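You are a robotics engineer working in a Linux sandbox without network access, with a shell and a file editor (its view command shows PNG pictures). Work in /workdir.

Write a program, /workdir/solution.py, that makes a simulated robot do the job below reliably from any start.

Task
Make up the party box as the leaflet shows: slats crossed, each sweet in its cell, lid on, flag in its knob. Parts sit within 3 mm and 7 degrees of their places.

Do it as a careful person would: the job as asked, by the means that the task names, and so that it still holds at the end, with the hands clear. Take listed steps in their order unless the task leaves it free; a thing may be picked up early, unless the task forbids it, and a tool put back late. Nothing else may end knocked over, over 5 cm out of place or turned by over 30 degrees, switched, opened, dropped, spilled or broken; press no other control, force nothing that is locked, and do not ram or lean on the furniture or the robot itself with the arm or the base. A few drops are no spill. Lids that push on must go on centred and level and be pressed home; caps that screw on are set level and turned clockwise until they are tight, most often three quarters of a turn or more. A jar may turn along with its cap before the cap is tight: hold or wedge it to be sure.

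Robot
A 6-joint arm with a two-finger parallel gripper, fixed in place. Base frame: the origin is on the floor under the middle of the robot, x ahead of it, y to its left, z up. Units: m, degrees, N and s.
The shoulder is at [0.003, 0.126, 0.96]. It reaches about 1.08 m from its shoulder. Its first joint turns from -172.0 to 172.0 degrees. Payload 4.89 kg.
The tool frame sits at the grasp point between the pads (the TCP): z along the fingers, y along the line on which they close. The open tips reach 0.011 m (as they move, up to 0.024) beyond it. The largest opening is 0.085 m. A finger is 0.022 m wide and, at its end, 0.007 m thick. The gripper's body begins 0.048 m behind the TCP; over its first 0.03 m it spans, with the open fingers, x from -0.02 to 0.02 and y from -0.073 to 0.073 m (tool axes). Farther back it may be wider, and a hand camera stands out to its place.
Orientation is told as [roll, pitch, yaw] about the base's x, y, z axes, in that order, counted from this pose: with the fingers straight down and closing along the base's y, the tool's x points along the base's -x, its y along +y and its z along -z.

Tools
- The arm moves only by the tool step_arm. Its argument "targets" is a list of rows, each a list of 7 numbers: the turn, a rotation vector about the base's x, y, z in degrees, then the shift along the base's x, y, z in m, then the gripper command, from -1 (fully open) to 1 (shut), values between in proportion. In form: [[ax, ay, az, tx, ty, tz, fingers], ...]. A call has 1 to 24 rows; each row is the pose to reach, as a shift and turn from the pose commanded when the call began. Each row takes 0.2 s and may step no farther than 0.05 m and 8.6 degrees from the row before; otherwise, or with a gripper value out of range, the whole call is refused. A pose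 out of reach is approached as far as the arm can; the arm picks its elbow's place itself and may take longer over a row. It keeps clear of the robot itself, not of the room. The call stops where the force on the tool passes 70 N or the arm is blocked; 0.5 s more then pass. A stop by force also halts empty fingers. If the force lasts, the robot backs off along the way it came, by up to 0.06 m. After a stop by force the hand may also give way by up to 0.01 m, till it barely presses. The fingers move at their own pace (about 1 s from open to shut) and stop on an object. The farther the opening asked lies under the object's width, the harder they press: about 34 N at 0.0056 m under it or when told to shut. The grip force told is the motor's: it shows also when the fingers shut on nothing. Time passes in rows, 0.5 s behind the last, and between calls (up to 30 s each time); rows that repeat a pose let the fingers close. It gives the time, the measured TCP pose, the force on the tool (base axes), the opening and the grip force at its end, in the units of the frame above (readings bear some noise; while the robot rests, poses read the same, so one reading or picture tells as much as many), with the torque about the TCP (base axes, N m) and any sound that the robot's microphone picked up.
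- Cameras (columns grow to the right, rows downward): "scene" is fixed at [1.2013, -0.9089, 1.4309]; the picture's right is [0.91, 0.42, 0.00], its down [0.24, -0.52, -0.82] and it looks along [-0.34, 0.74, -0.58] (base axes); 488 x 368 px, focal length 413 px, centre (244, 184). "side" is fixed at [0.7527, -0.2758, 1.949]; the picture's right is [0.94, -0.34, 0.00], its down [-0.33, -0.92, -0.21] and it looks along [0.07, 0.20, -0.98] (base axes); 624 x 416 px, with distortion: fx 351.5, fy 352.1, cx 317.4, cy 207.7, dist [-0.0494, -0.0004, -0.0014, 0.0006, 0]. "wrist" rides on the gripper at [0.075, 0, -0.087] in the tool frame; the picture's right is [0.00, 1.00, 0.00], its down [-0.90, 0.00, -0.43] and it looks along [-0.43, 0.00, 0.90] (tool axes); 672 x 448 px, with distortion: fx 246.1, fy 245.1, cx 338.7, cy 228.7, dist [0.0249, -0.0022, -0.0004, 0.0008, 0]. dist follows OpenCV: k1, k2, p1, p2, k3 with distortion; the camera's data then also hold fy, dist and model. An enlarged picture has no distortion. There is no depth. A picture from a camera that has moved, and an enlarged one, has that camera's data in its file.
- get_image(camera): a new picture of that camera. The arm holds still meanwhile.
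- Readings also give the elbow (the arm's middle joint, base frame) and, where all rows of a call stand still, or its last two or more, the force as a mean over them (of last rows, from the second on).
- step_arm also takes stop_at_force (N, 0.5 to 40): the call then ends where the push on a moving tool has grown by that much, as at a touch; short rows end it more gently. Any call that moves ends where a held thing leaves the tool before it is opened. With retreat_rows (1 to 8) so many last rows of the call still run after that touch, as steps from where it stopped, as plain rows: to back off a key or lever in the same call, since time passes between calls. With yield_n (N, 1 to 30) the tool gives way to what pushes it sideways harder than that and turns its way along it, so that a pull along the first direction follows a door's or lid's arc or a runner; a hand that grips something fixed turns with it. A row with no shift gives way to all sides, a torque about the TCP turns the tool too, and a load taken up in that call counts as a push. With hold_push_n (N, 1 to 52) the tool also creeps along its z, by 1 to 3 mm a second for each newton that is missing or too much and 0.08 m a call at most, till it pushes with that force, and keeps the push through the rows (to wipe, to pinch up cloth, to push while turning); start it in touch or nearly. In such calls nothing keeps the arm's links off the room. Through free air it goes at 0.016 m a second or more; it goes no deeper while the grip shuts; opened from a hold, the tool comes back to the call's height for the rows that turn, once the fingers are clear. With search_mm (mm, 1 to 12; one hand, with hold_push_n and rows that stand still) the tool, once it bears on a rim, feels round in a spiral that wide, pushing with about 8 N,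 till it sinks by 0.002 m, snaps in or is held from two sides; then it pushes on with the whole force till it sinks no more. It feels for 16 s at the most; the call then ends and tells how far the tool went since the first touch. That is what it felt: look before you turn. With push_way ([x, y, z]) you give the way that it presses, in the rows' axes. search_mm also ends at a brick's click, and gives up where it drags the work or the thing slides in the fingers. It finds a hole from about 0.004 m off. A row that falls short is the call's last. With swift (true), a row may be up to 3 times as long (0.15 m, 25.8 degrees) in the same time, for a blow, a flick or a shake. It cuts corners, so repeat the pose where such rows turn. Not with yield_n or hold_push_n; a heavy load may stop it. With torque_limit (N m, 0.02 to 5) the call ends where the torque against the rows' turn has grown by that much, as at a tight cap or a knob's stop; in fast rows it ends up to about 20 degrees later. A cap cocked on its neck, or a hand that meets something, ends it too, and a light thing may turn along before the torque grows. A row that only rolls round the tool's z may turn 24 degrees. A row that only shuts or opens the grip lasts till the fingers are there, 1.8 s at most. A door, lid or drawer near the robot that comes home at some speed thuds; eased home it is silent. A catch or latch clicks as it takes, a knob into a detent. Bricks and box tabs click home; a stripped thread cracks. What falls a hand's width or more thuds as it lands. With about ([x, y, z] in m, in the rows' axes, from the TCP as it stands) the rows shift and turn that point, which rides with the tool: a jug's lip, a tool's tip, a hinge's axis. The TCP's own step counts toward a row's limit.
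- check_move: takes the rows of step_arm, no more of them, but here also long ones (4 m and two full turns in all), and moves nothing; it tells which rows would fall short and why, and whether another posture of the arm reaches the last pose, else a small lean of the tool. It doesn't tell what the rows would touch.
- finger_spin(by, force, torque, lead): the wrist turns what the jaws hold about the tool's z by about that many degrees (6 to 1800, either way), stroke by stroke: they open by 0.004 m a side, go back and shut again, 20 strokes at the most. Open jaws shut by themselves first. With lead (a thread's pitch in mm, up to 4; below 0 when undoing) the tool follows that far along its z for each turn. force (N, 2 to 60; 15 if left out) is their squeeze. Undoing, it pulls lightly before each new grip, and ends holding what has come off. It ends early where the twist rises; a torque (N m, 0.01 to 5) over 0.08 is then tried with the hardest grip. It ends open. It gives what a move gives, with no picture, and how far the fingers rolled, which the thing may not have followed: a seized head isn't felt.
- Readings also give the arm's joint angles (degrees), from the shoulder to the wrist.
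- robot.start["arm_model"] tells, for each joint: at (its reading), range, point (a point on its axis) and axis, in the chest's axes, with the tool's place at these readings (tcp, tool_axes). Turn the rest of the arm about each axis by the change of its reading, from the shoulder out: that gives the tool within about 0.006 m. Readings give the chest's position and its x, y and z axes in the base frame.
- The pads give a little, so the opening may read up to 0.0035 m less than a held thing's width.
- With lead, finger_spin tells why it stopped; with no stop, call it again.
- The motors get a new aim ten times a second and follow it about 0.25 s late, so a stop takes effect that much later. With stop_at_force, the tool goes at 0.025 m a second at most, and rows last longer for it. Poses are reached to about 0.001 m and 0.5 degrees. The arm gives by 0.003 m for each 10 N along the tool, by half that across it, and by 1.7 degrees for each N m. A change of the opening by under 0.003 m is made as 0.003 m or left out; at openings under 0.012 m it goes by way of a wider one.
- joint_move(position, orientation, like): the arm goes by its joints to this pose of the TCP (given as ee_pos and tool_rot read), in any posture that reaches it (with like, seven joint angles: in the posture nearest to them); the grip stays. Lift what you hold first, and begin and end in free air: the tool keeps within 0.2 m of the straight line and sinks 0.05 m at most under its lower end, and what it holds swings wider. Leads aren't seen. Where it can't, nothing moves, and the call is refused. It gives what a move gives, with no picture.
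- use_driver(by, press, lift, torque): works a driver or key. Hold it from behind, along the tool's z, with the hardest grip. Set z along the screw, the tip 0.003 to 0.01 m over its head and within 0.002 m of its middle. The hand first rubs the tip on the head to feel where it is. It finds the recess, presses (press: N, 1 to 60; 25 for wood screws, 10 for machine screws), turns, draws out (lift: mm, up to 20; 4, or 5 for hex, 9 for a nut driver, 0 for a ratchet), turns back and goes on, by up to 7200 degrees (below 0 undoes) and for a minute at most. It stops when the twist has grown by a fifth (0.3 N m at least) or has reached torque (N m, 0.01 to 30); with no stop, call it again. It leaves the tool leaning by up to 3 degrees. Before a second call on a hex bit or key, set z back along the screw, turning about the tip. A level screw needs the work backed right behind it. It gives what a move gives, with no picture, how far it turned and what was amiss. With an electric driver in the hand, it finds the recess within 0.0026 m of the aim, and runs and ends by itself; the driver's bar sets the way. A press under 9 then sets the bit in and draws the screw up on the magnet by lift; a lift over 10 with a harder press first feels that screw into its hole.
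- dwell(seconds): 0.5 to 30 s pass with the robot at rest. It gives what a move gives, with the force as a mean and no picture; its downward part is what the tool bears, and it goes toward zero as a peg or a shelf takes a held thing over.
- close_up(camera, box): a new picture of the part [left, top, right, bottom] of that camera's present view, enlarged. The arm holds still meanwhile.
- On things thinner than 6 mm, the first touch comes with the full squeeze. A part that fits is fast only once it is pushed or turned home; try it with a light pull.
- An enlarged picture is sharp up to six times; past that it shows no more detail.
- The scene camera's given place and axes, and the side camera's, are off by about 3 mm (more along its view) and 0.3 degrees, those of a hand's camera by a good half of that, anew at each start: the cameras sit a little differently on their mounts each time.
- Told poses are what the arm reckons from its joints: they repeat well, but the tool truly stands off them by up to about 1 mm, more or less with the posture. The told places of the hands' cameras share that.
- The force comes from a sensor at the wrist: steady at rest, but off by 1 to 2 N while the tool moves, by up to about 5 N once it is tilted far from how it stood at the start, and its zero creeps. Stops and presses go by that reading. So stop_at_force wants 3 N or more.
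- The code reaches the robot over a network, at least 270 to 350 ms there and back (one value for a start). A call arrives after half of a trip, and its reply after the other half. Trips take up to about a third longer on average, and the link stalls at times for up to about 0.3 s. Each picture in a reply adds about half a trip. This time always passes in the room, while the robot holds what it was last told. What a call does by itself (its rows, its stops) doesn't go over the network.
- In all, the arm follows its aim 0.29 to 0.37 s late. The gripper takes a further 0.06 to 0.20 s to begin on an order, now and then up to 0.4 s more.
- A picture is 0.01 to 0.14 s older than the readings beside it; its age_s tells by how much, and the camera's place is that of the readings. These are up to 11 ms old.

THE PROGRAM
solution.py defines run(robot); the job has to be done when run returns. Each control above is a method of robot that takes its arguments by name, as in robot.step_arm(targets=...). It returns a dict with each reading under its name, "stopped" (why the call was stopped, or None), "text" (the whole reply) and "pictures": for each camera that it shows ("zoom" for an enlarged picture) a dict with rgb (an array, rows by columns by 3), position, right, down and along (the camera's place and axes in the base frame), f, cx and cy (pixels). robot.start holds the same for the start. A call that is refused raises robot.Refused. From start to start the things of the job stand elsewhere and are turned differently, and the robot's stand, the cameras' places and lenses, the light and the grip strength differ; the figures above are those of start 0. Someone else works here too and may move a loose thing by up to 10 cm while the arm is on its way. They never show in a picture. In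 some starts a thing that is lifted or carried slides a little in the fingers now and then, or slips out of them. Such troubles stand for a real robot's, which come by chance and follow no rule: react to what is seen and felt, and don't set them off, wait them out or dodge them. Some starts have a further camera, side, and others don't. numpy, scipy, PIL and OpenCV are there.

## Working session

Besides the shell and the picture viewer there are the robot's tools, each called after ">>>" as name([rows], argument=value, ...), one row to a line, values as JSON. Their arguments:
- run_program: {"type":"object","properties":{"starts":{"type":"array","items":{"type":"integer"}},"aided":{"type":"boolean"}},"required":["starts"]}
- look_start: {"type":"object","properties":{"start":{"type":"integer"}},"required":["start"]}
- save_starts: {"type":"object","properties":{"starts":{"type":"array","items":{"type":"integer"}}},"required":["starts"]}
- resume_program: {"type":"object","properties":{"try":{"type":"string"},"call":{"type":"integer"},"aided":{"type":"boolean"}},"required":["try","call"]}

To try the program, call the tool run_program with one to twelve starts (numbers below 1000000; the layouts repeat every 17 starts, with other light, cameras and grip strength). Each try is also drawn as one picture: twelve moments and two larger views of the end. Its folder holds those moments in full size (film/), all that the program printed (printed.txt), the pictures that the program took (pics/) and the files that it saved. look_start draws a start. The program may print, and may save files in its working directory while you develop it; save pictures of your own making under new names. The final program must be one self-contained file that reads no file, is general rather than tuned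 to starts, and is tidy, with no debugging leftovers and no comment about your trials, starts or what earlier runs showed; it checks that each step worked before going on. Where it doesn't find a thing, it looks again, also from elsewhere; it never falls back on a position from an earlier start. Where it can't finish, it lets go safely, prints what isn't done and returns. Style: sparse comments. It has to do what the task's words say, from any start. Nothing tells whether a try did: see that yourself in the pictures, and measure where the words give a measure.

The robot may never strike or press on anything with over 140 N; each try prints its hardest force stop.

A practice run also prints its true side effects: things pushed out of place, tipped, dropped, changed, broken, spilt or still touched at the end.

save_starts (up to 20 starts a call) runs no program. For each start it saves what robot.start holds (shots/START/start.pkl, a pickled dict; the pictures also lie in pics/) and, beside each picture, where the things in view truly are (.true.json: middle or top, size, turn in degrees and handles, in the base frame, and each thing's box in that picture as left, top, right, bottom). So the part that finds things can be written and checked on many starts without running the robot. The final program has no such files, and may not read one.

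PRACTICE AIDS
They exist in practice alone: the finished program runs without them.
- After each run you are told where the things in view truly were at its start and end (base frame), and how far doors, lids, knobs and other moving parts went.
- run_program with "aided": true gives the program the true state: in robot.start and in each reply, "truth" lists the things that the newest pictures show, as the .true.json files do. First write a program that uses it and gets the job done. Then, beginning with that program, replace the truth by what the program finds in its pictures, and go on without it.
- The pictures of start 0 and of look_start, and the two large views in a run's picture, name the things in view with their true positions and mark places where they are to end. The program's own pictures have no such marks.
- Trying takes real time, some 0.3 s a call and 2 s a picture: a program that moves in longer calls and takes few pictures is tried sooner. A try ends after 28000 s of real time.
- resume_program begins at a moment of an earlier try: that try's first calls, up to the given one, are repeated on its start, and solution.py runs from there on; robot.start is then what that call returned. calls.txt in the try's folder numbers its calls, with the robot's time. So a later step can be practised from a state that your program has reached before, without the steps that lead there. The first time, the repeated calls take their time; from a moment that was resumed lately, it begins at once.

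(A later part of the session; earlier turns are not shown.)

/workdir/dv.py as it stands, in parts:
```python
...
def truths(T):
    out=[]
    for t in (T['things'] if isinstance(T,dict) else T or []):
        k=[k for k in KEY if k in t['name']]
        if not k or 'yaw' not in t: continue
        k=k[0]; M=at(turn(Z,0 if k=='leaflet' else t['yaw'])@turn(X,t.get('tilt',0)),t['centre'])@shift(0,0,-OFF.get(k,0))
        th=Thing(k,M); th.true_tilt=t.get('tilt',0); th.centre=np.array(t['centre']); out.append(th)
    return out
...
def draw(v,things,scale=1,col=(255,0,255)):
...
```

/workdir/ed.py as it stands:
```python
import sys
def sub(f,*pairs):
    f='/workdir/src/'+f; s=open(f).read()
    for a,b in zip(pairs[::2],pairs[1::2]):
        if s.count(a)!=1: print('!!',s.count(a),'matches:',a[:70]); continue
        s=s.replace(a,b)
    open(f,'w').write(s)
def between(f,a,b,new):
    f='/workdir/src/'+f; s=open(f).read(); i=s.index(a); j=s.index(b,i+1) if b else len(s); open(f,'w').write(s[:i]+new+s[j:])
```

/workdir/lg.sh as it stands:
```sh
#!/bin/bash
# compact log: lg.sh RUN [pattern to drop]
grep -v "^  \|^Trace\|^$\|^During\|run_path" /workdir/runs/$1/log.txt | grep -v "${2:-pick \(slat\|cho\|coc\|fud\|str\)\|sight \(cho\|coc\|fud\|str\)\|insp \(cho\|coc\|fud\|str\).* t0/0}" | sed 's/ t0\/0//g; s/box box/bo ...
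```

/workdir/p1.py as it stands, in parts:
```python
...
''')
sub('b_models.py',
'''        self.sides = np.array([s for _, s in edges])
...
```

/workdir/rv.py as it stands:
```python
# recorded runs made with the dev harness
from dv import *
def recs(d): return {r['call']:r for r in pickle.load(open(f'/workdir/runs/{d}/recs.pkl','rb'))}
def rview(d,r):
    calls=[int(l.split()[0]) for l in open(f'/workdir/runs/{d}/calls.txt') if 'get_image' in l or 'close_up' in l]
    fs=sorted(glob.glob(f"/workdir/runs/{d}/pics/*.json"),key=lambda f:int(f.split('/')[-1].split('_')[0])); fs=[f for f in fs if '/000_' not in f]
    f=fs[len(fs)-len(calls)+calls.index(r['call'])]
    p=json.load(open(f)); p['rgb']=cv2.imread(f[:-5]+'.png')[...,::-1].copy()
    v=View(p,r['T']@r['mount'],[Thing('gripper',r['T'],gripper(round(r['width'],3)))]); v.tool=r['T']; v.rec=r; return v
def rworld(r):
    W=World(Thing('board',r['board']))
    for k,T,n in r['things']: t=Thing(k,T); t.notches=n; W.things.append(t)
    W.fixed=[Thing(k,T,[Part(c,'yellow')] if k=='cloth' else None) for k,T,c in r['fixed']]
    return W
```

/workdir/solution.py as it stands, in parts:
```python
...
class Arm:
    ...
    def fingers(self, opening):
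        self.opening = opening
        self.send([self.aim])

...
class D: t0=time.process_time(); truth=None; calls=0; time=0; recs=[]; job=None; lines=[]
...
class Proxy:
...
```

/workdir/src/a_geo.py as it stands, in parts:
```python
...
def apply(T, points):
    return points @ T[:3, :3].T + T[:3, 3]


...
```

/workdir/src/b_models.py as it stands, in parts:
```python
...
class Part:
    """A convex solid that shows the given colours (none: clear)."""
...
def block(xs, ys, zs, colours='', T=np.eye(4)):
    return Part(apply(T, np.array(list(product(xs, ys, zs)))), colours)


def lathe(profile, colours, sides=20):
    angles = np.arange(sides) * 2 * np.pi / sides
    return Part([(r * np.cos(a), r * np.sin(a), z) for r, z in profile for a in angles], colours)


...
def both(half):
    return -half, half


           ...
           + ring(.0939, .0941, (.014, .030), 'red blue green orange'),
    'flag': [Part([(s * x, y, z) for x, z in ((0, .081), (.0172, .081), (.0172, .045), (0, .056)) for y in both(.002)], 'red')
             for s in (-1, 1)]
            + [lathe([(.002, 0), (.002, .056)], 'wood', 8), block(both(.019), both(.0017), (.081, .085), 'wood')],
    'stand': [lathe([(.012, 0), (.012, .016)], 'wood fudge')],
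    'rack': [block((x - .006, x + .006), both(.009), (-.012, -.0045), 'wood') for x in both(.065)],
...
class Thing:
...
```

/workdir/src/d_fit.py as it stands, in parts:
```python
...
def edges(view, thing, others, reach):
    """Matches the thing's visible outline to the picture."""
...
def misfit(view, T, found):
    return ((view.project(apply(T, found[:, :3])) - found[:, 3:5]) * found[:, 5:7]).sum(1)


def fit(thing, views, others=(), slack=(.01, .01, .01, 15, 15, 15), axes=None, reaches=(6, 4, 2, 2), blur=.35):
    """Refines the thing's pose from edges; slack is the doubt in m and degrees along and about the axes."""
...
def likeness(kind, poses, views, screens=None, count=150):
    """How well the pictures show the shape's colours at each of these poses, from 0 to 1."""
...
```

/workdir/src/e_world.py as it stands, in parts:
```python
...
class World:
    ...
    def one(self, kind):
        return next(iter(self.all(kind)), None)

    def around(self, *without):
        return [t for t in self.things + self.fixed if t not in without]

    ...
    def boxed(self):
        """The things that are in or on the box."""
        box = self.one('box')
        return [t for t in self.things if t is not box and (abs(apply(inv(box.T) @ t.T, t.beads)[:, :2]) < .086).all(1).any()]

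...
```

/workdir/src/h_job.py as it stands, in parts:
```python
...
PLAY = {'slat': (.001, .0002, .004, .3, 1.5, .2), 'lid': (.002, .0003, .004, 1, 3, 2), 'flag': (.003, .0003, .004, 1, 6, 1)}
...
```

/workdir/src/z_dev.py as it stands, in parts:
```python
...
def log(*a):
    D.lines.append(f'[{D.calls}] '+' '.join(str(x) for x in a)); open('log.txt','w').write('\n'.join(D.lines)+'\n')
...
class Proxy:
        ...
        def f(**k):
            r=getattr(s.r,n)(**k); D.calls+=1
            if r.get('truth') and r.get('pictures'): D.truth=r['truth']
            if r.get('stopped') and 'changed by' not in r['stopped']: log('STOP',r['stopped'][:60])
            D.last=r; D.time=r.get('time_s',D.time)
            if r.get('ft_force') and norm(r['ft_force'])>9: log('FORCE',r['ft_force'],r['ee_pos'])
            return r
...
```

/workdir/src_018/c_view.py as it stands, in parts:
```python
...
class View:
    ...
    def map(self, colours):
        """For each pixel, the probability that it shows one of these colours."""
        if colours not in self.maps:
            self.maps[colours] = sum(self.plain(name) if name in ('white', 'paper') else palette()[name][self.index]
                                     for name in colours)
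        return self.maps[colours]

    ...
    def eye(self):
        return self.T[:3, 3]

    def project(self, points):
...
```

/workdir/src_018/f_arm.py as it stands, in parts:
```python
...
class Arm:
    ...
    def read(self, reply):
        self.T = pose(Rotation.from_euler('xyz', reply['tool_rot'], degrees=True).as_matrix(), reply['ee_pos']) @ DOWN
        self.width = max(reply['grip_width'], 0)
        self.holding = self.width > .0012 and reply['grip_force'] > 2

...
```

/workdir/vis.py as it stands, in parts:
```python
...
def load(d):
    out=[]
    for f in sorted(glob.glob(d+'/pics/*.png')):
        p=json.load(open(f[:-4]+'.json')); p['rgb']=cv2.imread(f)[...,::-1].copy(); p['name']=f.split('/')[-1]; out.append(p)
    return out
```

>>> resume_program(try="021_start0", call=388, aided=true)

```text
start 0: the program ran to its end; ended at 1087 s after 51 calls; force stops 0; side effects: sweets morango0 broken; picture: runs/022_start0/film.png
truly, at the start (base frame, m): divider slat middle [0.76, 0.165, 0.764], turned 180.0 degrees; divider slat middle [0.76, 0.205, 0.764], turned 180.0 degrees; divider slat middle [0.76, 0.245, 0.764], turned 180.0 degrees; divider slat middle [0.76, 0.285, 0.764], turned 180.0 degrees; chocolate sweet middle [0.996, -0.081, 0.756], turned -71.0 degrees; chocolate sweet middle [0.668, -0.059, 0.769], turned 89.0 degrees; chocolate sweet middle [0.833, 0.082, 0.769], turned -92.0 degrees; chocolate sweet middle [0.889, -0.318, 0.769], turned -67.0 degrees; coconut sweet middle [0.905, 0.088, 0.769], turned -165.0 degrees; coconut sweet middle [0.682, 0.006, 0.769], turned -168.0 degrees; peanut fudge middle [0.754, 0.017, 0.768], turned 59.0 degrees; peanut fudge middle [0.641, 0.125, 0.768], turned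 -5.0 degrees; strawberry sweet middle [0.767, 0.08, 0.769], turned -91.0 degrees; window lid middle [0.764, -0.491, 0.785], turned 87.0 degrees; little flag middle [0.71, -0.293, 0.794], turned 90.0 degrees; yellow t-shirt middle [0.512, 0.246, 0.772], its own corners (two of the hem, then the upper outer ends) [[0.591, 0.25, 0.741], [0.519, 0.242, 0.741], [0.463, 0.344, 0.741], [0.567, 0.169, 0.741]], the middle of its top edge [0.428, 0.269, 0.745], 20% lying open
truly, at the end (base frame, m): divider slat middle [0.799, -0.131, 0.77], turned 90.0 degrees; divider slat middle [0.856, -0.131, 0.77], turned -90.0 degrees; divider slat middle [0.827, -0.103, 0.77], turned -180.0 degrees; divider slat middle [0.826, -0.159, 0.77], turned -180.0 degrees; chocolate sweet middle [0.771, -0.188, 0.775], turned 133.0 degrees; chocolate sweet middle [0.77, -0.075, 0.775], turned 57.0 degrees; chocolate sweet middle [0.883, -0.074, 0.775], turned -57.0 degrees; chocolate sweet middle [0.883, -0.186, 0.775], turned -86.0 degrees; coconut sweet middle [0.882, -0.132, 0.775], turned 142.0 degrees; coconut sweet middle [0.77, -0.131, 0.775], turned -177.0 degrees; peanut fudge middle [0.826, -0.075, 0.774], turned 56.0 degrees; peanut fudge middle [0.826, -0.186, 0.774], turned -12.0 degrees; strawberry sweet middle [0.826, -0.131, 0.775], turned -123.0 degrees; window lid middle [0.826, -0.131, 0.791], turned 90.0 degrees; little flag middle [0.71, -0.294, 0.794], turned 90.0 degrees; sweets board middle [0.785, -0.13, 0.754], turned 90.0 degrees
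```

```bash
cd /workdir && cat > t19.py <<'E'
from rv import *
S=pickle.load(open('runs/022_start0/flag.pkl','rb')); print(len(S), open('runs/022_start0/log.txt').read().replace('\n',' '))
V=[View(s['pic'],s['T']@s['mount']) for s in S]
W=rworld(recs('021_start0')[395]); f=W.one('flag')
fit(f,V,W.around(f),reaches=(20,12,6,4,2)); print(f.p,f.tilt,f.match)
ims=[cv2.getRectSubPix(draw(v,[f,W.one('stand')]),(300,448),tuple(map(float,v.project(apply(f.T,f.middle))))) for v in V]
ims+= [ims[0]*0]*(-len(ims)%5)
cv2.imwrite('m1.png',np.vstack([np.hstack(ims[k:k+5]) for k in range(0,min(len(ims),15),5)]))
E
python t19.py
```

```text
25 [391] -180 -10 [393] -180 25 [395] -180 40 [397] -150 -10 [399] -150 25 [401] -150 40 [403] -120 -10 [405] -120 25 [407] -120 40 [409] -90 -10 [411] -90 25 [413] -90 40 [415] -60 -10 [417] -30 -10 [419] 0 -10 [421] 30 -10 [423] 30 25 [425] 60 -10 [427] 60 25 [429] 60 40 [431] 90 -10 [433] 90 25 [435] 90 40 [437] 120 -10 [439] 120 25 
[ 0.7098 -0.2891  0.7519] 7.074171052999006 0.6896283813717801
```

View /workdir/m1.png

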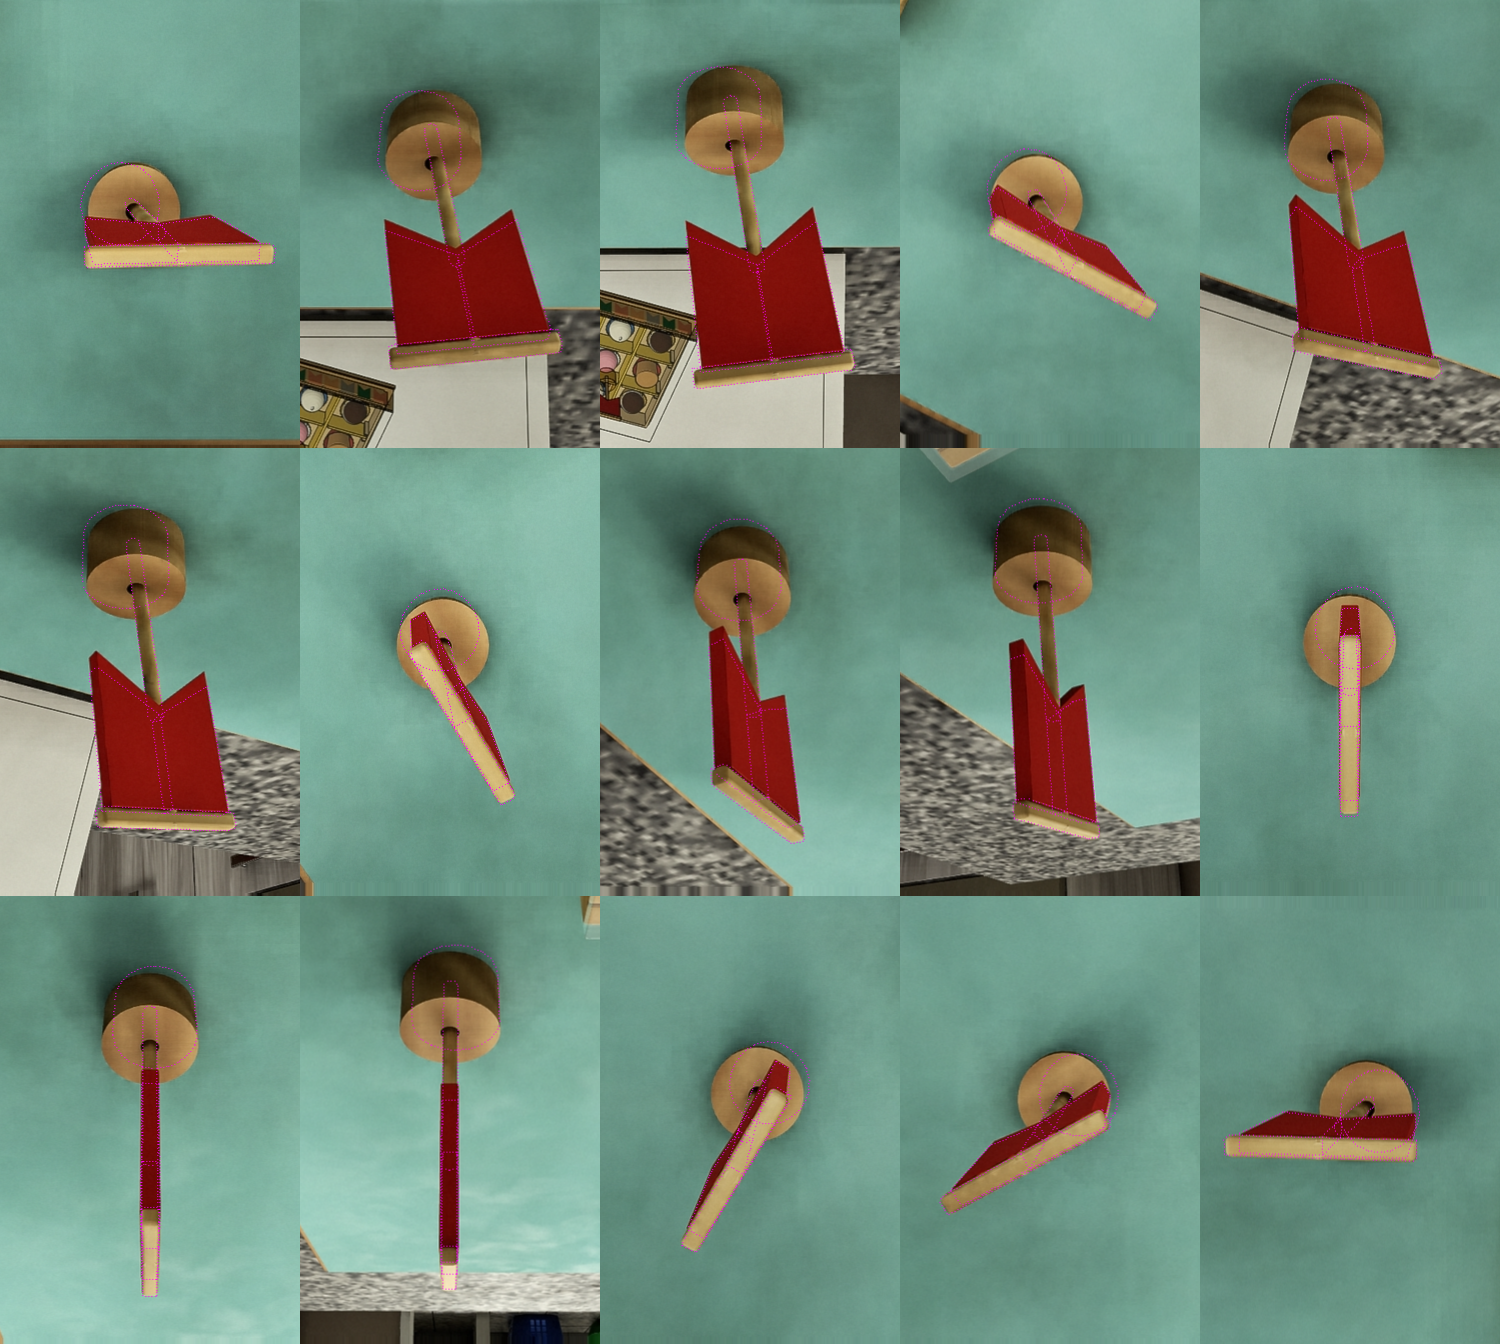

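```bash
cd /workdir && cat > t19.py <<'E'
from rv import *
from scipy.optimize import least_squares
S=pickle.load(open('runs/022_start0/flag.pkl','rb'))
V=[View(s['pic'],s['T']@s['mount']) for s in S]
W=rworld(recs('021_start0')[395]); f=W.one('flag'); st=W.one('stand')
fit(st,V,[f],slack=(.005,.005,.005,0,0,0),reaches=(20,12,6,4,2)); print('stand',st.p,st.match)
def shape(q):
    tail,notch,hw,th,r,bw,bt,bz,top=q
    return [Part([(s*x,y,z) for x,z in ((0,bz),(hw,bz),(hw,tail),(0,notch)) for y in both(th)],'red') for s in (-1,1)]+[lathe([(r,0),(r,notch)],'wood',8),block(both(bw),both(bt),(bz,.085),'wood')]
q=np.array([.041,.054,.0172,.002,.002,.019,.0017,.081,.085])
def score(q):
    t=Thing('flag',f.T,shape(q)); fd=[edges(v,t,W.around(f),5) for v in V]
    r=np.concatenate([misfit(v,t.T,h[h[:,7]>0]) for v,h in zip(V,fd)]); return np.mean(np.log(1+(r/1)**2))
for it in range(3):
    t=Thing('flag',f.T,shape(q)); fit(t,V,W.around(f),reaches=(8,4,2,2)); f.T=t.T; print(t.p,t.tilt,t.match,q*1000)
    for k in range(8):
        st_=[.0006,.0003,.00015][it]; sc=[score(q+d*st_*np.eye(9)[k]) for d in (-2,-1,0,1,2)]; q[k]+=(np.argmin(sc)-2)*st_
print(q*1000)
t=Thing('flag',f.T,shape(q))
ims=[cv2.resize(cv2.getRectSubPix(draw(v,[t,st]),(240,380),tuple(map(float,v.project(apply(f.T,f.middle))))),None,fx=1.5,fy=1.5) for v in [V[k] for k in (1,2,5,8,11,16,20,21)]]
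cv2.imwrite('m1.png',np.vstack([np.hstack(ims[k:k+4]) for k in (0,4)]))
E
python t19.py
```

```text
stand [ 0.7103 -0.2904  0.7518] 0.1537416231837161
[ 0.7099 -0.2891  0.7516] 7.062481380072087 0.7588608612445015 [41.  54.  17.2  2.   2.  19.   1.7 81.  85. ]
[ 0.7098 -0.289   0.7518] 7.179841654762875 0.7615732211589119 [40.4 53.4 17.2  2.   2.  19.   1.7 81.6 85. ]
[ 0.7098 -0.2891  0.7518] 7.064801727010332 0.8076408735121019 [40.4 53.4 16.9  2.   2.  18.7  2.  81.9 85. ]
[40.55 53.25 16.9   2.15  2.   18.7   2.   81.9  85.  ]
```

View /workdir/m1.png

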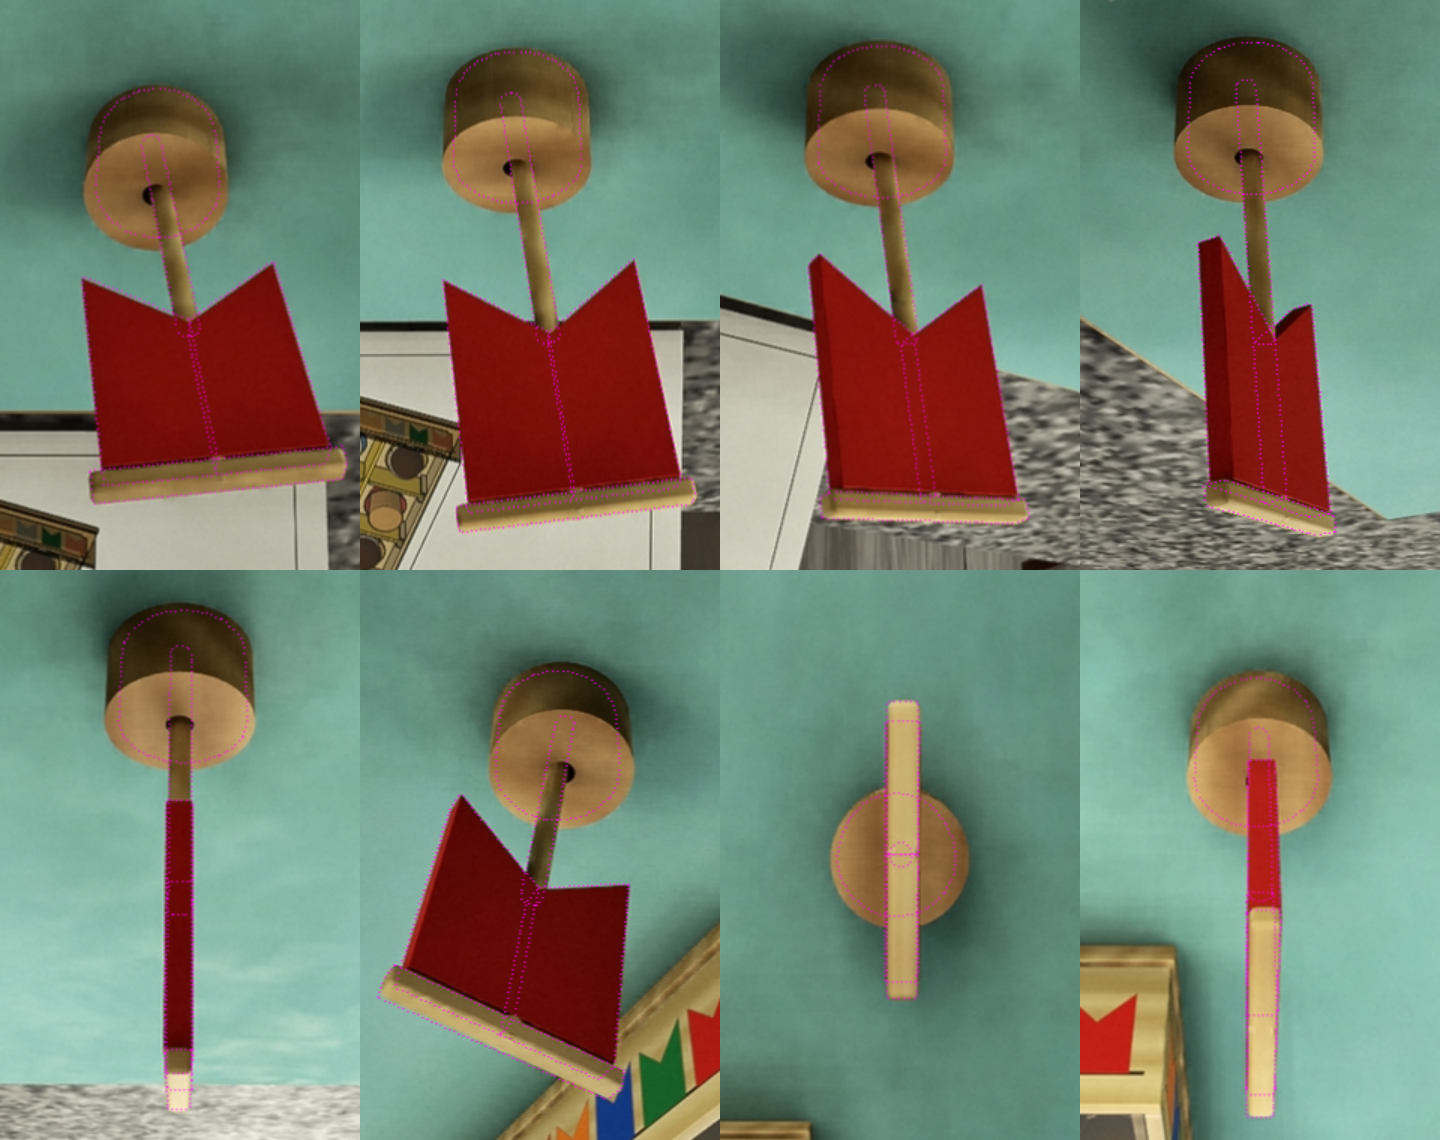

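```bash
cd /workdir && python - <<'E'
from ed import *
sub('b_models.py',"((0, .081), (.0172, .081), (.0172, .045), (0, .056)) for y in both(.002)], 'red')","((0, .0815), (.017, .0815), (.017, .0405), (0, .0532)) for y in both(.0021)], 'red')",
"[lathe([(.002, 0), (.002, .056)], 'wood', 8), block(both(.019), both(.0017), (.081, .085), 'wood')]","[lathe([(.002, 0), (.002, .054)], 'wood', 8), block(both(.0187), both(.0019), (.0815, .085), 'wood')]",
"'stand': [lathe([(.012, 0), (.012, .016)], 'wood fudge')]","'stand': [lathe([(.014, 0), (.014, .018)], 'wood fudge')]")
E
cat > t18.py <<'E'
from rv import *
def e(f,r):
    t=[t for t in truths(r['truth']) if t.kind=='flag'][0]; return f"e{((apply(f.T,np.array([0,0,.0425]))-t.centre)*1000).round(1)} t{f.tilt:.1f}/{t.true_tilt} m{f.match:.2f} tip{(f.p*1000).round(1)}"
for d,cs in (('021_start10',(436,439)),('021_start0',(390,393)),('021_start0',(437,440)),('021_start0',(459,462)),('021_start0',(478,481)),('021_start0',(521,524)),('021_start10',(488,491))):
    R=recs(d); V=[rview(d,R[c]) for c in cs]
    for reaches in ((6,4,2,2),(12,8,4,2,2)):
        W=rworld(R[cs[0]]); f=W.one('flag'); fit(f,V,W.around(f),reaches=reaches); print(d,cs,e(f,R[cs[1]]))
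for d,cs in (('021_start0',(401,448,489)),('021_start10',(500,))):
  R=recs(d)
  for c in cs:
    r=R[c]; v=rview(d,r); W=rworld(r); f=W.one('flag'); f.T=r['T']@r['grip']; print(c,e(f,r)); fit(f,[v],W.around(f),PLAY['flag'],r['T']); print('   ',e(f,r))
E
python t18.py
```

```text
021_start10 (436, 439) e[ 0.1 -0.6 -0. ] t6.9/7 m0.87 tip[ 660.1 -339.5  751.8]
021_start10 (436, 439) e[ 0.1 -0.6 -0. ] t6.9/7 m0.87 tip[ 660.1 -339.5  751.8]
021_start0 (390, 393) e[-0.3 -0.3  0.3] t7.3/7 m0.71 tip[ 709.6 -288.9  752.1]
021_start0 (390, 393) e[-0.3 -0.3  0.3] t7.3/7 m0.71 tip[ 709.6 -288.9  752.1]
021_start0 (437, 440) e[ 0.  -0.   0.4] t7.1/7 m0.57 tip[ 709.4 -291.2  752.2]
021_start0 (437, 440) e[0.  0.  0.4] t7.0/7 m0.57 tip[ 709.4 -291.1  752.2]
021_start0 (459, 462) e[-0.4 -0.1  0.8] t2.3/5 m0.63 tip[ 825.1 -134.2  807.4]
021_start0 (459, 462) e[-0.4 -0.1  0.8] t2.3/5 m0.63 tip[ 825.1 -134.2  807.4]
021_start0 (478, 481) e[-0.3  0.2  0.1] t5.5/5 m0.65 tip[ 825.1 -131.   806.8]
021_start0 (478, 481) e[-0.3  0.2  0.1] t5.5/5 m0.65 tip[ 825.1 -131.1  806.8]
021_start0 (521, 524) e[ 0.2 -0.5  0.3] t4.7/4 m0.67 tip[ 824.4 -131.6  806.9]
021_start0 (521, 524) e[ 0.2 -0.4  0.2] t4.5/4 m0.69 tip[ 824.4 -131.2  806.8]
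021_start10 (488, 491) e[-0.1  0.2  1.5] t103.7/103 m0.91 tip[ 662.4 -341.4  774.5]
021_start10 (488, 491) e[-0.1  0.2  1.5] t103.7/103 m0.91 tip[ 662.4 -341.4  774.5]
401 e[-0.4  0.4 -0.7] t0.2/1 m0.00 tip[ 825.5 -130.5  836.8]
    e[-0.4 -0.2 -1.4] t1.3/1 m0.58 tip[ 825.5 -132.2  836.1]
448 e[-0.1 -1.6 -0.1] t0.2/5 m0.00 tip[ 825.9 -132.8  837.4]
    e[-0.1 -0.1  0.4] t1.4/5 m0.61 tip[ 825.9 -130.1  837.9]
489 e[ 0.2 -1.1 -0.9] t0.3/2 m0.00 tip[ 825.1 -132.2  837.6]
    e[ 0.2  0.2 -1.1] t1.1/2 m0.57 tip[ 825.1 -130.   837.4]
500 e[-3.7 -0.6 -0.1] t0.2/5 m0.00 tip[ 779.3 -180.5  837.4]
    e[ 0.7 -0.5  0.2] t4.2/5 m0.87 tip[ 786.8 -180.3  837.8]
```

```bash
cd /workdir && grep -n "straw" runs/021_start0/log.txt | cut -c1-200 | head; grep "pick \(cho\|coc\|fud\|str\)" runs/021_start{0,10,12}/log.txt | sed 's/runs.021_//; s/.log.txt//; s/ e[-0-9].*m0.[0-9]*//' | paste - - - ; sed -n 293,312p runs/021_start0/calls.txt | cut -c1-160; echo 'def run(robot): pass' > solution.py
```

```text
72:[294]  insp straw e-0.1,-0.4,0.2 t0/0 m0.71 
73:[294] == strawberry [0.767 0.08  0.769] T0 -> 10 [ 0.826 -0.131  0.797] yaw 35,-0 tilt 0,0 w0.037 c0.9 t=774
74:[300]  pick straw e-0.1,-0.4,0.2 t0/0 m0.71 w 0.0317 9.7
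75:[302]  sight straw e0.4,0.1,-0.0 t0/0 m0.71 d [0. 0. 0.] 0.0 box e-0.6,0.0,0.1 y-0.0 t0/0 m0.84
77:[313]  box box e-1.4,-0.0,-0.1 y-0.0 t0/0 m0.84 straw e-0.3,-0.1,-0.0 t0/0 m0.61 off10:0.1,-0.1,0.6 TRUE -1.0,0.0,0.5
90:[366]  box box e0.4,0.2,0.9 y-0.0 t0/0 m0.84 slat e-1.6,0.2,0.4 y-0.0 t0/0 m0.67 off0:0.0,0.0,0.0 TRUE 2.0,0.0,0.5 slat e0.3,0.2,0.4 y-0.0 t180/180 m0.71 off3:0.0,0.0,0.0 TRUE 0.0,0.0,0.5 slat e0.4
start0:[126]  pick choco w 0.0356 31.5	start0:[150]  pick choco w 0.0356 30.9	start0:[174]  pick choco w 0.036 31.2
start0:[198]  pick choco w 0.036 32.8	start0:[213]  pick choco w 0.0364 33.2	start0:[228]  pick choco w 0.0367 32.1
start0:[252]  pick cocon w 0.0356 32.3	start0:[276]  pick cocon w 0.0364 32.0	start0:[300]  pick straw w 0.0317 9.7
start0:[324]  pick fudge w 0.0347 25.7	start0:[348]  pick fudge w 0.0347 27.9	start10:[157]  pick choco w 0.036 19.0
start10:[181]  pick choco w 0.0369 20.4	start10:[205]  pick choco w 0.0369 20.2	start10:[229]  pick choco w 0.0369 20.5
start10:[253]  pick cocon w 0.036 20.2	start10:[277]  pick cocon w 0.0357 21.3	start10:[311]  pick straw w 0.0336 12.2
start10:[335]  pick fudge w 0.0351 19.2	start10:[359]  pick fudge w 0.0357 19.6	start12:[129]  pick choco w 0.0365 23.4
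start12:[153]  pick choco w 0.0369 22.5	start12:[212]  pick choco w 0.0369 23.4	start12:[256]  pick choco w 0.0365 23.5
start12:[280]  pick cocon w 0.0365 23.3	start12:[303]  pick cocon w 0.0369 22.9	start12:[318]  pick cocon w 0.0361 23.0
start12:[333]  pick cocon w 0.0357 21.8	start12:[356]  pick straw w 0.0334 12.3	start12:[380]  pick fudge w 0.0353 18.0
start12:[404]  pick fudge w 0.0353 20.3		
293 773.8 s step_arm
294 774.4 s get_image
295 778.3 s step_arm
296 778.7 s get_image
297 780.1 s step_arm
298 782.6 s step_arm
299 785.3 s step_arm
300 787.5 s step_arm
301 790.6 s step_arm
302 790.9 s get_image
303 793.5 s step_arm
304 796.4 s step_arm
305 797.8 s step_arm
306 799.4 s step_arm
307 800.8 s step_arm
308 802.8 s step_arm
309 805.1 s step_arm
310 805.5 s get_image
311 811.6 s step_arm
312 813.9 s step_arm
```

>>> resume_program(try="021_start0", call=305)

```text
start 0: the program ran to its end; ended at 798 s after 0 calls; force stops 0; side effects: sweets morango0 broken; sweets slat2 is still touched; sweets slat3 is still touched; picture: runs/023_start0/film.png
truly, at the start (base frame, m): divider slat middle [0.76, 0.165, 0.764], turned 180.0 degrees; divider slat middle [0.76, 0.205, 0.764], turned 180.0 degrees; divider slat middle [0.76, 0.245, 0.764], turned 180.0 degrees; divider slat middle [0.76, 0.285, 0.764], turned 180.0 degrees; chocolate sweet middle [0.996, -0.081, 0.756], turned -71.0 degrees; chocolate sweet middle [0.668, -0.059, 0.769], turned 89.0 degrees; chocolate sweet middle [0.833, 0.082, 0.769], turned -92.0 degrees; chocolate sweet middle [0.889, -0.318, 0.769], turned -67.0 degrees; coconut sweet middle [0.905, 0.088, 0.769], turned -165.0 degrees; coconut sweet middle [0.682, 0.006, 0.769], turned -168.0 degrees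; peanut fudge middle [0.754, 0.017, 0.768], turned 59.0 degrees; peanut fudge middle [0.641, 0.125, 0.768], turned -5.0 degrees; strawberry sweet middle [0.767, 0.08, 0.769], turned -91.0 degrees; window lid middle [0.764, -0.491, 0.785], turned 87.0 degrees; little flag middle [0.71, -0.293, 0.794], turned 90.0 degrees; yellow t-shirt middle [0.512, 0.246, 0.772], its own corners (two of the hem, then the upper outer ends) [[0.591, 0.25, 0.741], [0.519, 0.242, 0.741], [0.463, 0.344, 0.741], [0.567, 0.169, 0.741]], the middle of its top edge [0.428, 0.269, 0.745], 20% lying open
truly, at the end (base frame, m): divider slat middle [0.798, -0.131, 0.77], turned 90.0 degrees; divider slat middle [0.856, -0.131, 0.77], turned -90.0 degrees; divider slat middle [0.827, -0.102, 0.77], turned -180.0 degrees; divider slat middle [0.827, -0.159, 0.77], turned -180.0 degrees; chocolate sweet middle [0.771, -0.188, 0.775], turned 133.0 degrees; chocolate sweet middle [0.77, -0.075, 0.775], turned 57.0 degrees; chocolate sweet middle [0.883, -0.074, 0.775], turned -57.0 degrees; chocolate sweet middle [0.883, -0.186, 0.775], turned -86.0 degrees; coconut sweet middle [0.882, -0.132, 0.775], turned 142.0 degrees; coconut sweet middle [0.77, -0.131, 0.775], turned -177.0 degrees; peanut fudge middle [0.754, 0.017, 0.768], turned 59.0 degrees; peanut fudge middle [0.641, 0.125, 0.768], turned -5.0 degrees; strawberry sweet middle [0.826, -0.132, 0.775], turned -122.0 degrees; window lid middle [0.764, -0.491, 0.785], turned 87.0 degrees; little flag middle [0.71, -0.294, 0.794], turned 90.0 degrees; sweets box middle [0.827, -0.131, 0.768], turned 90.0 degrees
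```

```bash
cd /workdir && cat > x3.py <<'E'
def run(robot):
    A=Arm(Proxy(robot))
    for w in (.038,.037,.036,.0355,.035,.0345,.034,.033):
        A.fingers(w); r=D.last; print(w,r['grip_width'],r['grip_force'],r['ft_force'],r['text'][:0]); A.fingers(.045)
E
cat src/*.py x3.py > solution.py
```

```text
(no output)
```

>>> resume_program(try="021_start0", call=298)

```text
start 0: the program ran to its end; ended at 807 s after 16 calls; force stops 0; side effects: none; picture: runs/024_start0/film.png
truly, at the start (base frame, m): divider slat middle [0.76, 0.165, 0.764], turned 180.0 degrees; divider slat middle [0.76, 0.205, 0.764], turned 180.0 degrees; divider slat middle [0.76, 0.245, 0.764], turned 180.0 degrees; divider slat middle [0.76, 0.285, 0.764], turned 180.0 degrees; chocolate sweet middle [0.996, -0.081, 0.756], turned -71.0 degrees; chocolate sweet middle [0.668, -0.059, 0.769], turned 89.0 degrees; chocolate sweet middle [0.833, 0.082, 0.769], turned -92.0 degrees; chocolate sweet middle [0.889, -0.318, 0.769], turned -67.0 degrees; coconut sweet middle [0.905, 0.088, 0.769], turned -165.0 degrees; coconut sweet middle [0.682, 0.006, 0.769], turned -168.0 degrees; peanut fudge middle [0.754, 0.017, 0.768], turned 59.0 degrees; peanut fudge middle [0.641, 0.125, 0.768], turned -5.0 degrees; strawberry sweet middle [0.767, 0.08, 0.769], turned -91.0 degrees; window lid middle [0.764, -0.491, 0.785], turned 87.0 degrees; little flag middle [0.71, -0.293, 0.794], turned 90.0 degrees; yellow t-shirt middle [0.512, 0.246, 0.772], its own corners (two of the hem, then the upper outer ends) [[0.591, 0.25, 0.741], [0.519, 0.242, 0.741], [0.463, 0.344, 0.741], [0.567, 0.169, 0.741]], the middle of its top edge [0.428, 0.269, 0.745], 20% lying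 open
truly, at the end (base frame, m): divider slat middle [0.798, -0.131, 0.77], turned 90.0 degrees; divider slat middle [0.856, -0.131, 0.77], turned -90.0 degrees; divider slat middle [0.827, -0.103, 0.77], turned -180.0 degrees; divider slat middle [0.827, -0.159, 0.77], turned -180.0 degrees; chocolate sweet middle [0.771, -0.188, 0.775], turned 133.0 degrees; chocolate sweet middle [0.77, -0.075, 0.775], turned 57.0 degrees; chocolate sweet middle [0.883, -0.074, 0.775], turned -57.0 degrees; chocolate sweet middle [0.883, -0.186, 0.775], turned -86.0 degrees; coconut sweet middle [0.882, -0.132, 0.775], turned 142.0 degrees; coconut sweet middle [0.77, -0.131, 0.775], turned -177.0 degrees; peanut fudge middle [0.754, 0.017, 0.768], turned 59.0 degrees; peanut fudge middle [0.641, 0.125, 0.768], turned -5.0 degrees; strawberry sweet middle [0.767, 0.08, 0.769], turned -91.0 degrees; window lid middle [0.764, -0.491, 0.785], turned 87.0 degrees; little flag middle [0.71, -0.294, 0.794], turned 90.0 degrees; sweets board middle [0.785, -0.13, 0.754], turned 90.0 degrees
0.038 0.0383 0.1 [0.1, -0.7, 0.4] 
0.037 0.0373 0.0 [0.1, -1.0, 0.3] 
0.036 0.0364 0.0 [0.0, -1.1, 0.3] 
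0.0355 0.036 0.6 [0.2, -0.9, 0.5] 
0.035 0.0347 0.1 [0.3, -0.8, 0.5] 
0.0345 0.0347 0.1 [0.1, -0.8, 0.3] 
0.034 0.034 0.8 [0.1, -0.8, 0.3] 
0.033 0.0337 1.2 [0.2, -1.2, 0.5]
```

```bash
cd /workdir && cat runs/024_start0/printed.txt
```

```text
0.038 0.0383 0.1 [0.1, -0.7, 0.4] 
0.037 0.0373 0.0 [0.1, -1.0, 0.3] 
0.036 0.0364 0.0 [0.0, -1.1, 0.3] 
0.0355 0.036 0.6 [0.2, -0.9, 0.5] 
0.035 0.0347 0.1 [0.3, -0.8, 0.5] 
0.0345 0.0347 0.1 [0.1, -0.8, 0.3] 
0.034 0.034 0.8 [0.1, -0.8, 0.3] 
0.033 0.0337 1.2 [0.2, -1.2, 0.5] 
```

```bash
cd /workdir && ./lg.sh 021_start12 | tail -32 | cut -c1-150; cat > t18.py <<'E'
from rv import *
ims=[]
for d in ('021_start10','021_start12','021_start0'):
  R=recs(d)
  for c,r in R.items():
    if r['load'] is not None and r['things'][r['load']][0]=='lid':
      v=rview(d,r); W=rworld(r); W.done=r['done']; lid=W.one('lid'); lid.T=r['T']@r['grip']; b=W.one('box')
      if norm((lid.p-b.p)[:2])>.05: continue
      s=fit(copy(b),[v],W.around(b),(.003,.003,.0002,0,0,2),reaches=(6,3,2)); print(d,c,s.match,(s.p-b.p)*1000,len(edges(v,b,W.around(b),3)),likeness('box',b.T[None],[v],W.things))
      for t in W.boxed():
        if t.kind!='lid':
          s=fit(copy(t),[v],W.around(t),(.003,.003,.0002,0,0,2),reaches=(6,3,2)); print('  ',t.kind[:4],'%.2f'%s.match,'%.1f'%(norm(s.p-t.p)*1000),end='')
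      print(); ims.append(draw(v,[b]))
cv2.imwrite('m1.png',np.vstack([np.hstack(ims[:2]),np.hstack(ims[2:4])]))
E
python t18.py
```

```text
[369]  box e0.7,-0.1,1.1 y-0.1 m0.90 straw e0.8,-0.1,1.7 m0.79 off10:0.1,1.0,1.0 TRUE 0.0,1.0,0.5
[374] == fudge [0.748 0.102 0.77 ] T0 -> 12 [ 0.929 -0.185  0.798] yaw 135,90 c1.2 t=947
[384]  lower -0.5 [-0.8, 0.2, 0.5]
[393]  box e1.0,-0.1,0.8 y-0.2 m0.90 fudge e0.2,-0.1,2.3 m0.66 off12:0.5,0.0,1.0 TRUE 1.0,0.0,-0.5
[398] == fudge [0.92  0.025 0.77 ] T0 -> 11 [ 0.929 -0.073  0.798] yaw 50,90 c1.1 t=1000
[408]  lower -0.0 [-0.3, 0.5, 0.5]
[417]  box e0.9,0.0,0.7 y-0.2 m0.90 fudge e0.1,-0.5,2.0 m0.69 off11:0.0,0.4,0.8 TRUE 1.0,1.0,-0.5
[421]  box e0.9,0.2,1.2 y-0.1 m0.90 slat e-0.0,-0.8,0.7 y-0.1 t180/180 m0.72 S2 slat e0.9,0.2,0.7 y-0.1 t180/180 m0.67 S3 slat e0.9,0.1,0.7 y-0.1 m0.6
[425]  insp lid e0.2,-0.8,1.2 y0.1 m0.59 
[425] == lid [ 0.85  -0.451  0.753] T0 -> 13 [ 0.929 -0.129  0.759] yaw 75,75 tilt -8,-8 c-2.3 t=1060
[431]  pick lid e0.2,-0.8,1.2 y0.1 m0.59 w 0.0239 18.5
[433] SETBACK in sight the box has moved []
[435]  sight lid e0.1,-0.9,0.8 y0.1 m0.66 d [-0.2  0.1 -0.2] 0.1 box m0.90
[436]  lower -0.5 [-0.8, -0.2, 0.0]
[450] survey 17 leaf 0.47 | box 0.90 | lid 0.62 | flag 0.70 T8 | slat 0.74 | slat 0.73 | slat 0.73 | slat 0.70 | choc 0.78 | choc 0.75 | choc 0.75 | c
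[454]  box e1.1,0.1,1.3 y-0.2 m0.90 slat e1.1,-0.8,0.8 y-0.2 m0.69 S1 slat e1.1,-0.0,0.8 y-0.2 m0.66 S0 slat e1.0,0.1,0.8 y-0.2 t180/180 m0.69 S3 slat
[458]  insp lid e-0.1,-1.0,1.1 y0.2 m0.57 
[458] == lid [ 0.85  -0.451  0.753] T0 -> 13 [ 0.929 -0.129  0.759] yaw 105,105 tilt -8,-8 c-2.5 t=1161
[464]  pick lid e-0.1,-1.0,1.1 y0.2 m0.57 w 0.0239 18.7
[466] SETBACK in sight the box has moved []
[468]  sight lid e-0.0,-0.7,0.4 y0.3 m0.70 d [-0.2  0.1 -0.1] -0.0 box m0.90
[469]  lower -0.3 [-0.4, 0.2, 0.3]
[484] survey 17 leaf 0.52 | box 0.90 | lid 0.63 | flag 0.63 | slat 0.72 | slat 0.69 | slat 0.68 | slat 0.65 | choc 0.77 | choc 0.75 | choc 0.74 | choc
[488]  box e1.0,0.2,1.3 y-0.2 m0.90 slat e1.0,0.1,0.8 y-0.2 m0.64 S0 slat e0.1,-0.8,0.8 y-0.2 t180/180 m0.72 S2 slat e1.0,-0.7,0.8 y-0.2 m0.69 S1 slat
[492]  insp lid e0.1,-0.6,1.0 y0.2 m0.59 
[492] == lid [ 0.85  -0.451  0.753] T0 -> 13 [ 0.929 -0.129  0.759] yaw 90,90 tilt -8,-8 c-2.4 t=1260
[498]  pick lid e0.1,-0.6,1.0 y0.2 m0.59 w 0.0228 18.7
[500] SETBACK in sight the box has moved []
[502]  sight lid e-0.2,-0.9,0.5 y-0.3 m0.67 d [-0.3  0.1 -0.2] -0.0 box m0.90
[503]  lower -0.0 [-0.7, -0.1, -1.2]
[505] Traceback (most recent call last):
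[505] END [0, 1, 2, 3, 4, 5, 6, 7, 8, 9, 10, 11, 12] t 1288.8 cpu 164
021_start10 390 0.3856005836356903 [ 0.5893 -0.0969 -0.0807] 242 [0.1984]
   slat 0.00 0.0   slat 0.00 0.0   slat 0.00 0.0   slat 0.00 0.0   choc 0.00 0.0   choc 0.00 0.0   choc 0.00 0.0   choc 0.00 0.0   coco 0.00 0.0   coco 0.33 2.6   stra 0.46 0.7   fudg 0.00 0.0   fudg 0.00 0.0
021_start10 425 0.38738425883560385 [-0.922   0.0066 -0.0851] 246 [0.167]
   slat 0.00 0.0   slat 0.00 0.0   slat 0.00 0.0   slat 0.00 0.0   choc 0.00 0.0   choc 0.00 0.0   choc 0.00 0.0   choc 0.00 0.0   coco 0.00 0.0   coco 0.35 2.4   stra 0.50 1.4   fudg 0.00 0.0   fudg 0.00 0.0
021_start12 433 0.3210463349121569 [-0.0126 -0.1887 -0.0328] 289 [0.1353]
   slat 0.00 0.0   slat 0.00 0.0   slat 0.00 0.0   slat 0.00 0.0   choc 0.00 0.0   choc 0.00 0.0   choc 0.00 0.0   choc 0.00 0.0   coco 0.46 0.5   coco 0.48 0.3   stra 0.42 4.5   fudg 0.00 0.0   fudg 0.00 0.0
021_start12 466 0.32904780640484954 [-0.0337 -0.2992 -0.0584] 276 [0.1429]
   slat 0.00 0.0   slat 0.00 0.0   slat 0.00 0.0   slat 0.00 0.0   choc 0.00 0.0   choc 0.00 0.0   choc 0.00 0.0   choc 0.00 0.0   coco 0.48 0.6   coco 0.55 2.0   stra 0.45 4.3   fudg 0.00 0.0   fudg 0.00 0.0
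021_start12 500 0.3103017478342861 [ 0.0988  0.9183 -0.0595] 258 [0.1334]
   slat 0.00 0.0   slat 0.00 0.0   slat 0.00 0.0   slat 0.00 0.0   choc 0.00 0.0   choc 0.00 0.0   choc 0.00 0.0   choc 0.00 0.0   coco 0.45 0.9   coco 0.44 0.2   stra 0.42 0.9   fudg 0.00 0.0   fudg 0.00 0.0
021_start0 379 0.5626988240106634 [-0.6438 -0.5177 -0.1101] 229 [0.35]
   slat 0.00 0.0   slat 0.00 0.0   slat 0.00 0.0   slat 0.00 0.0   choc 0.00 0.0   choc 0.00 0.0   choc 0.04 0.1   choc 0.00 0.0   coco 0.42 2.0   coco 0.17 3.5   stra 0.43 1.0   fudg 0.00 0.0   fudg 0.00 0.0
```

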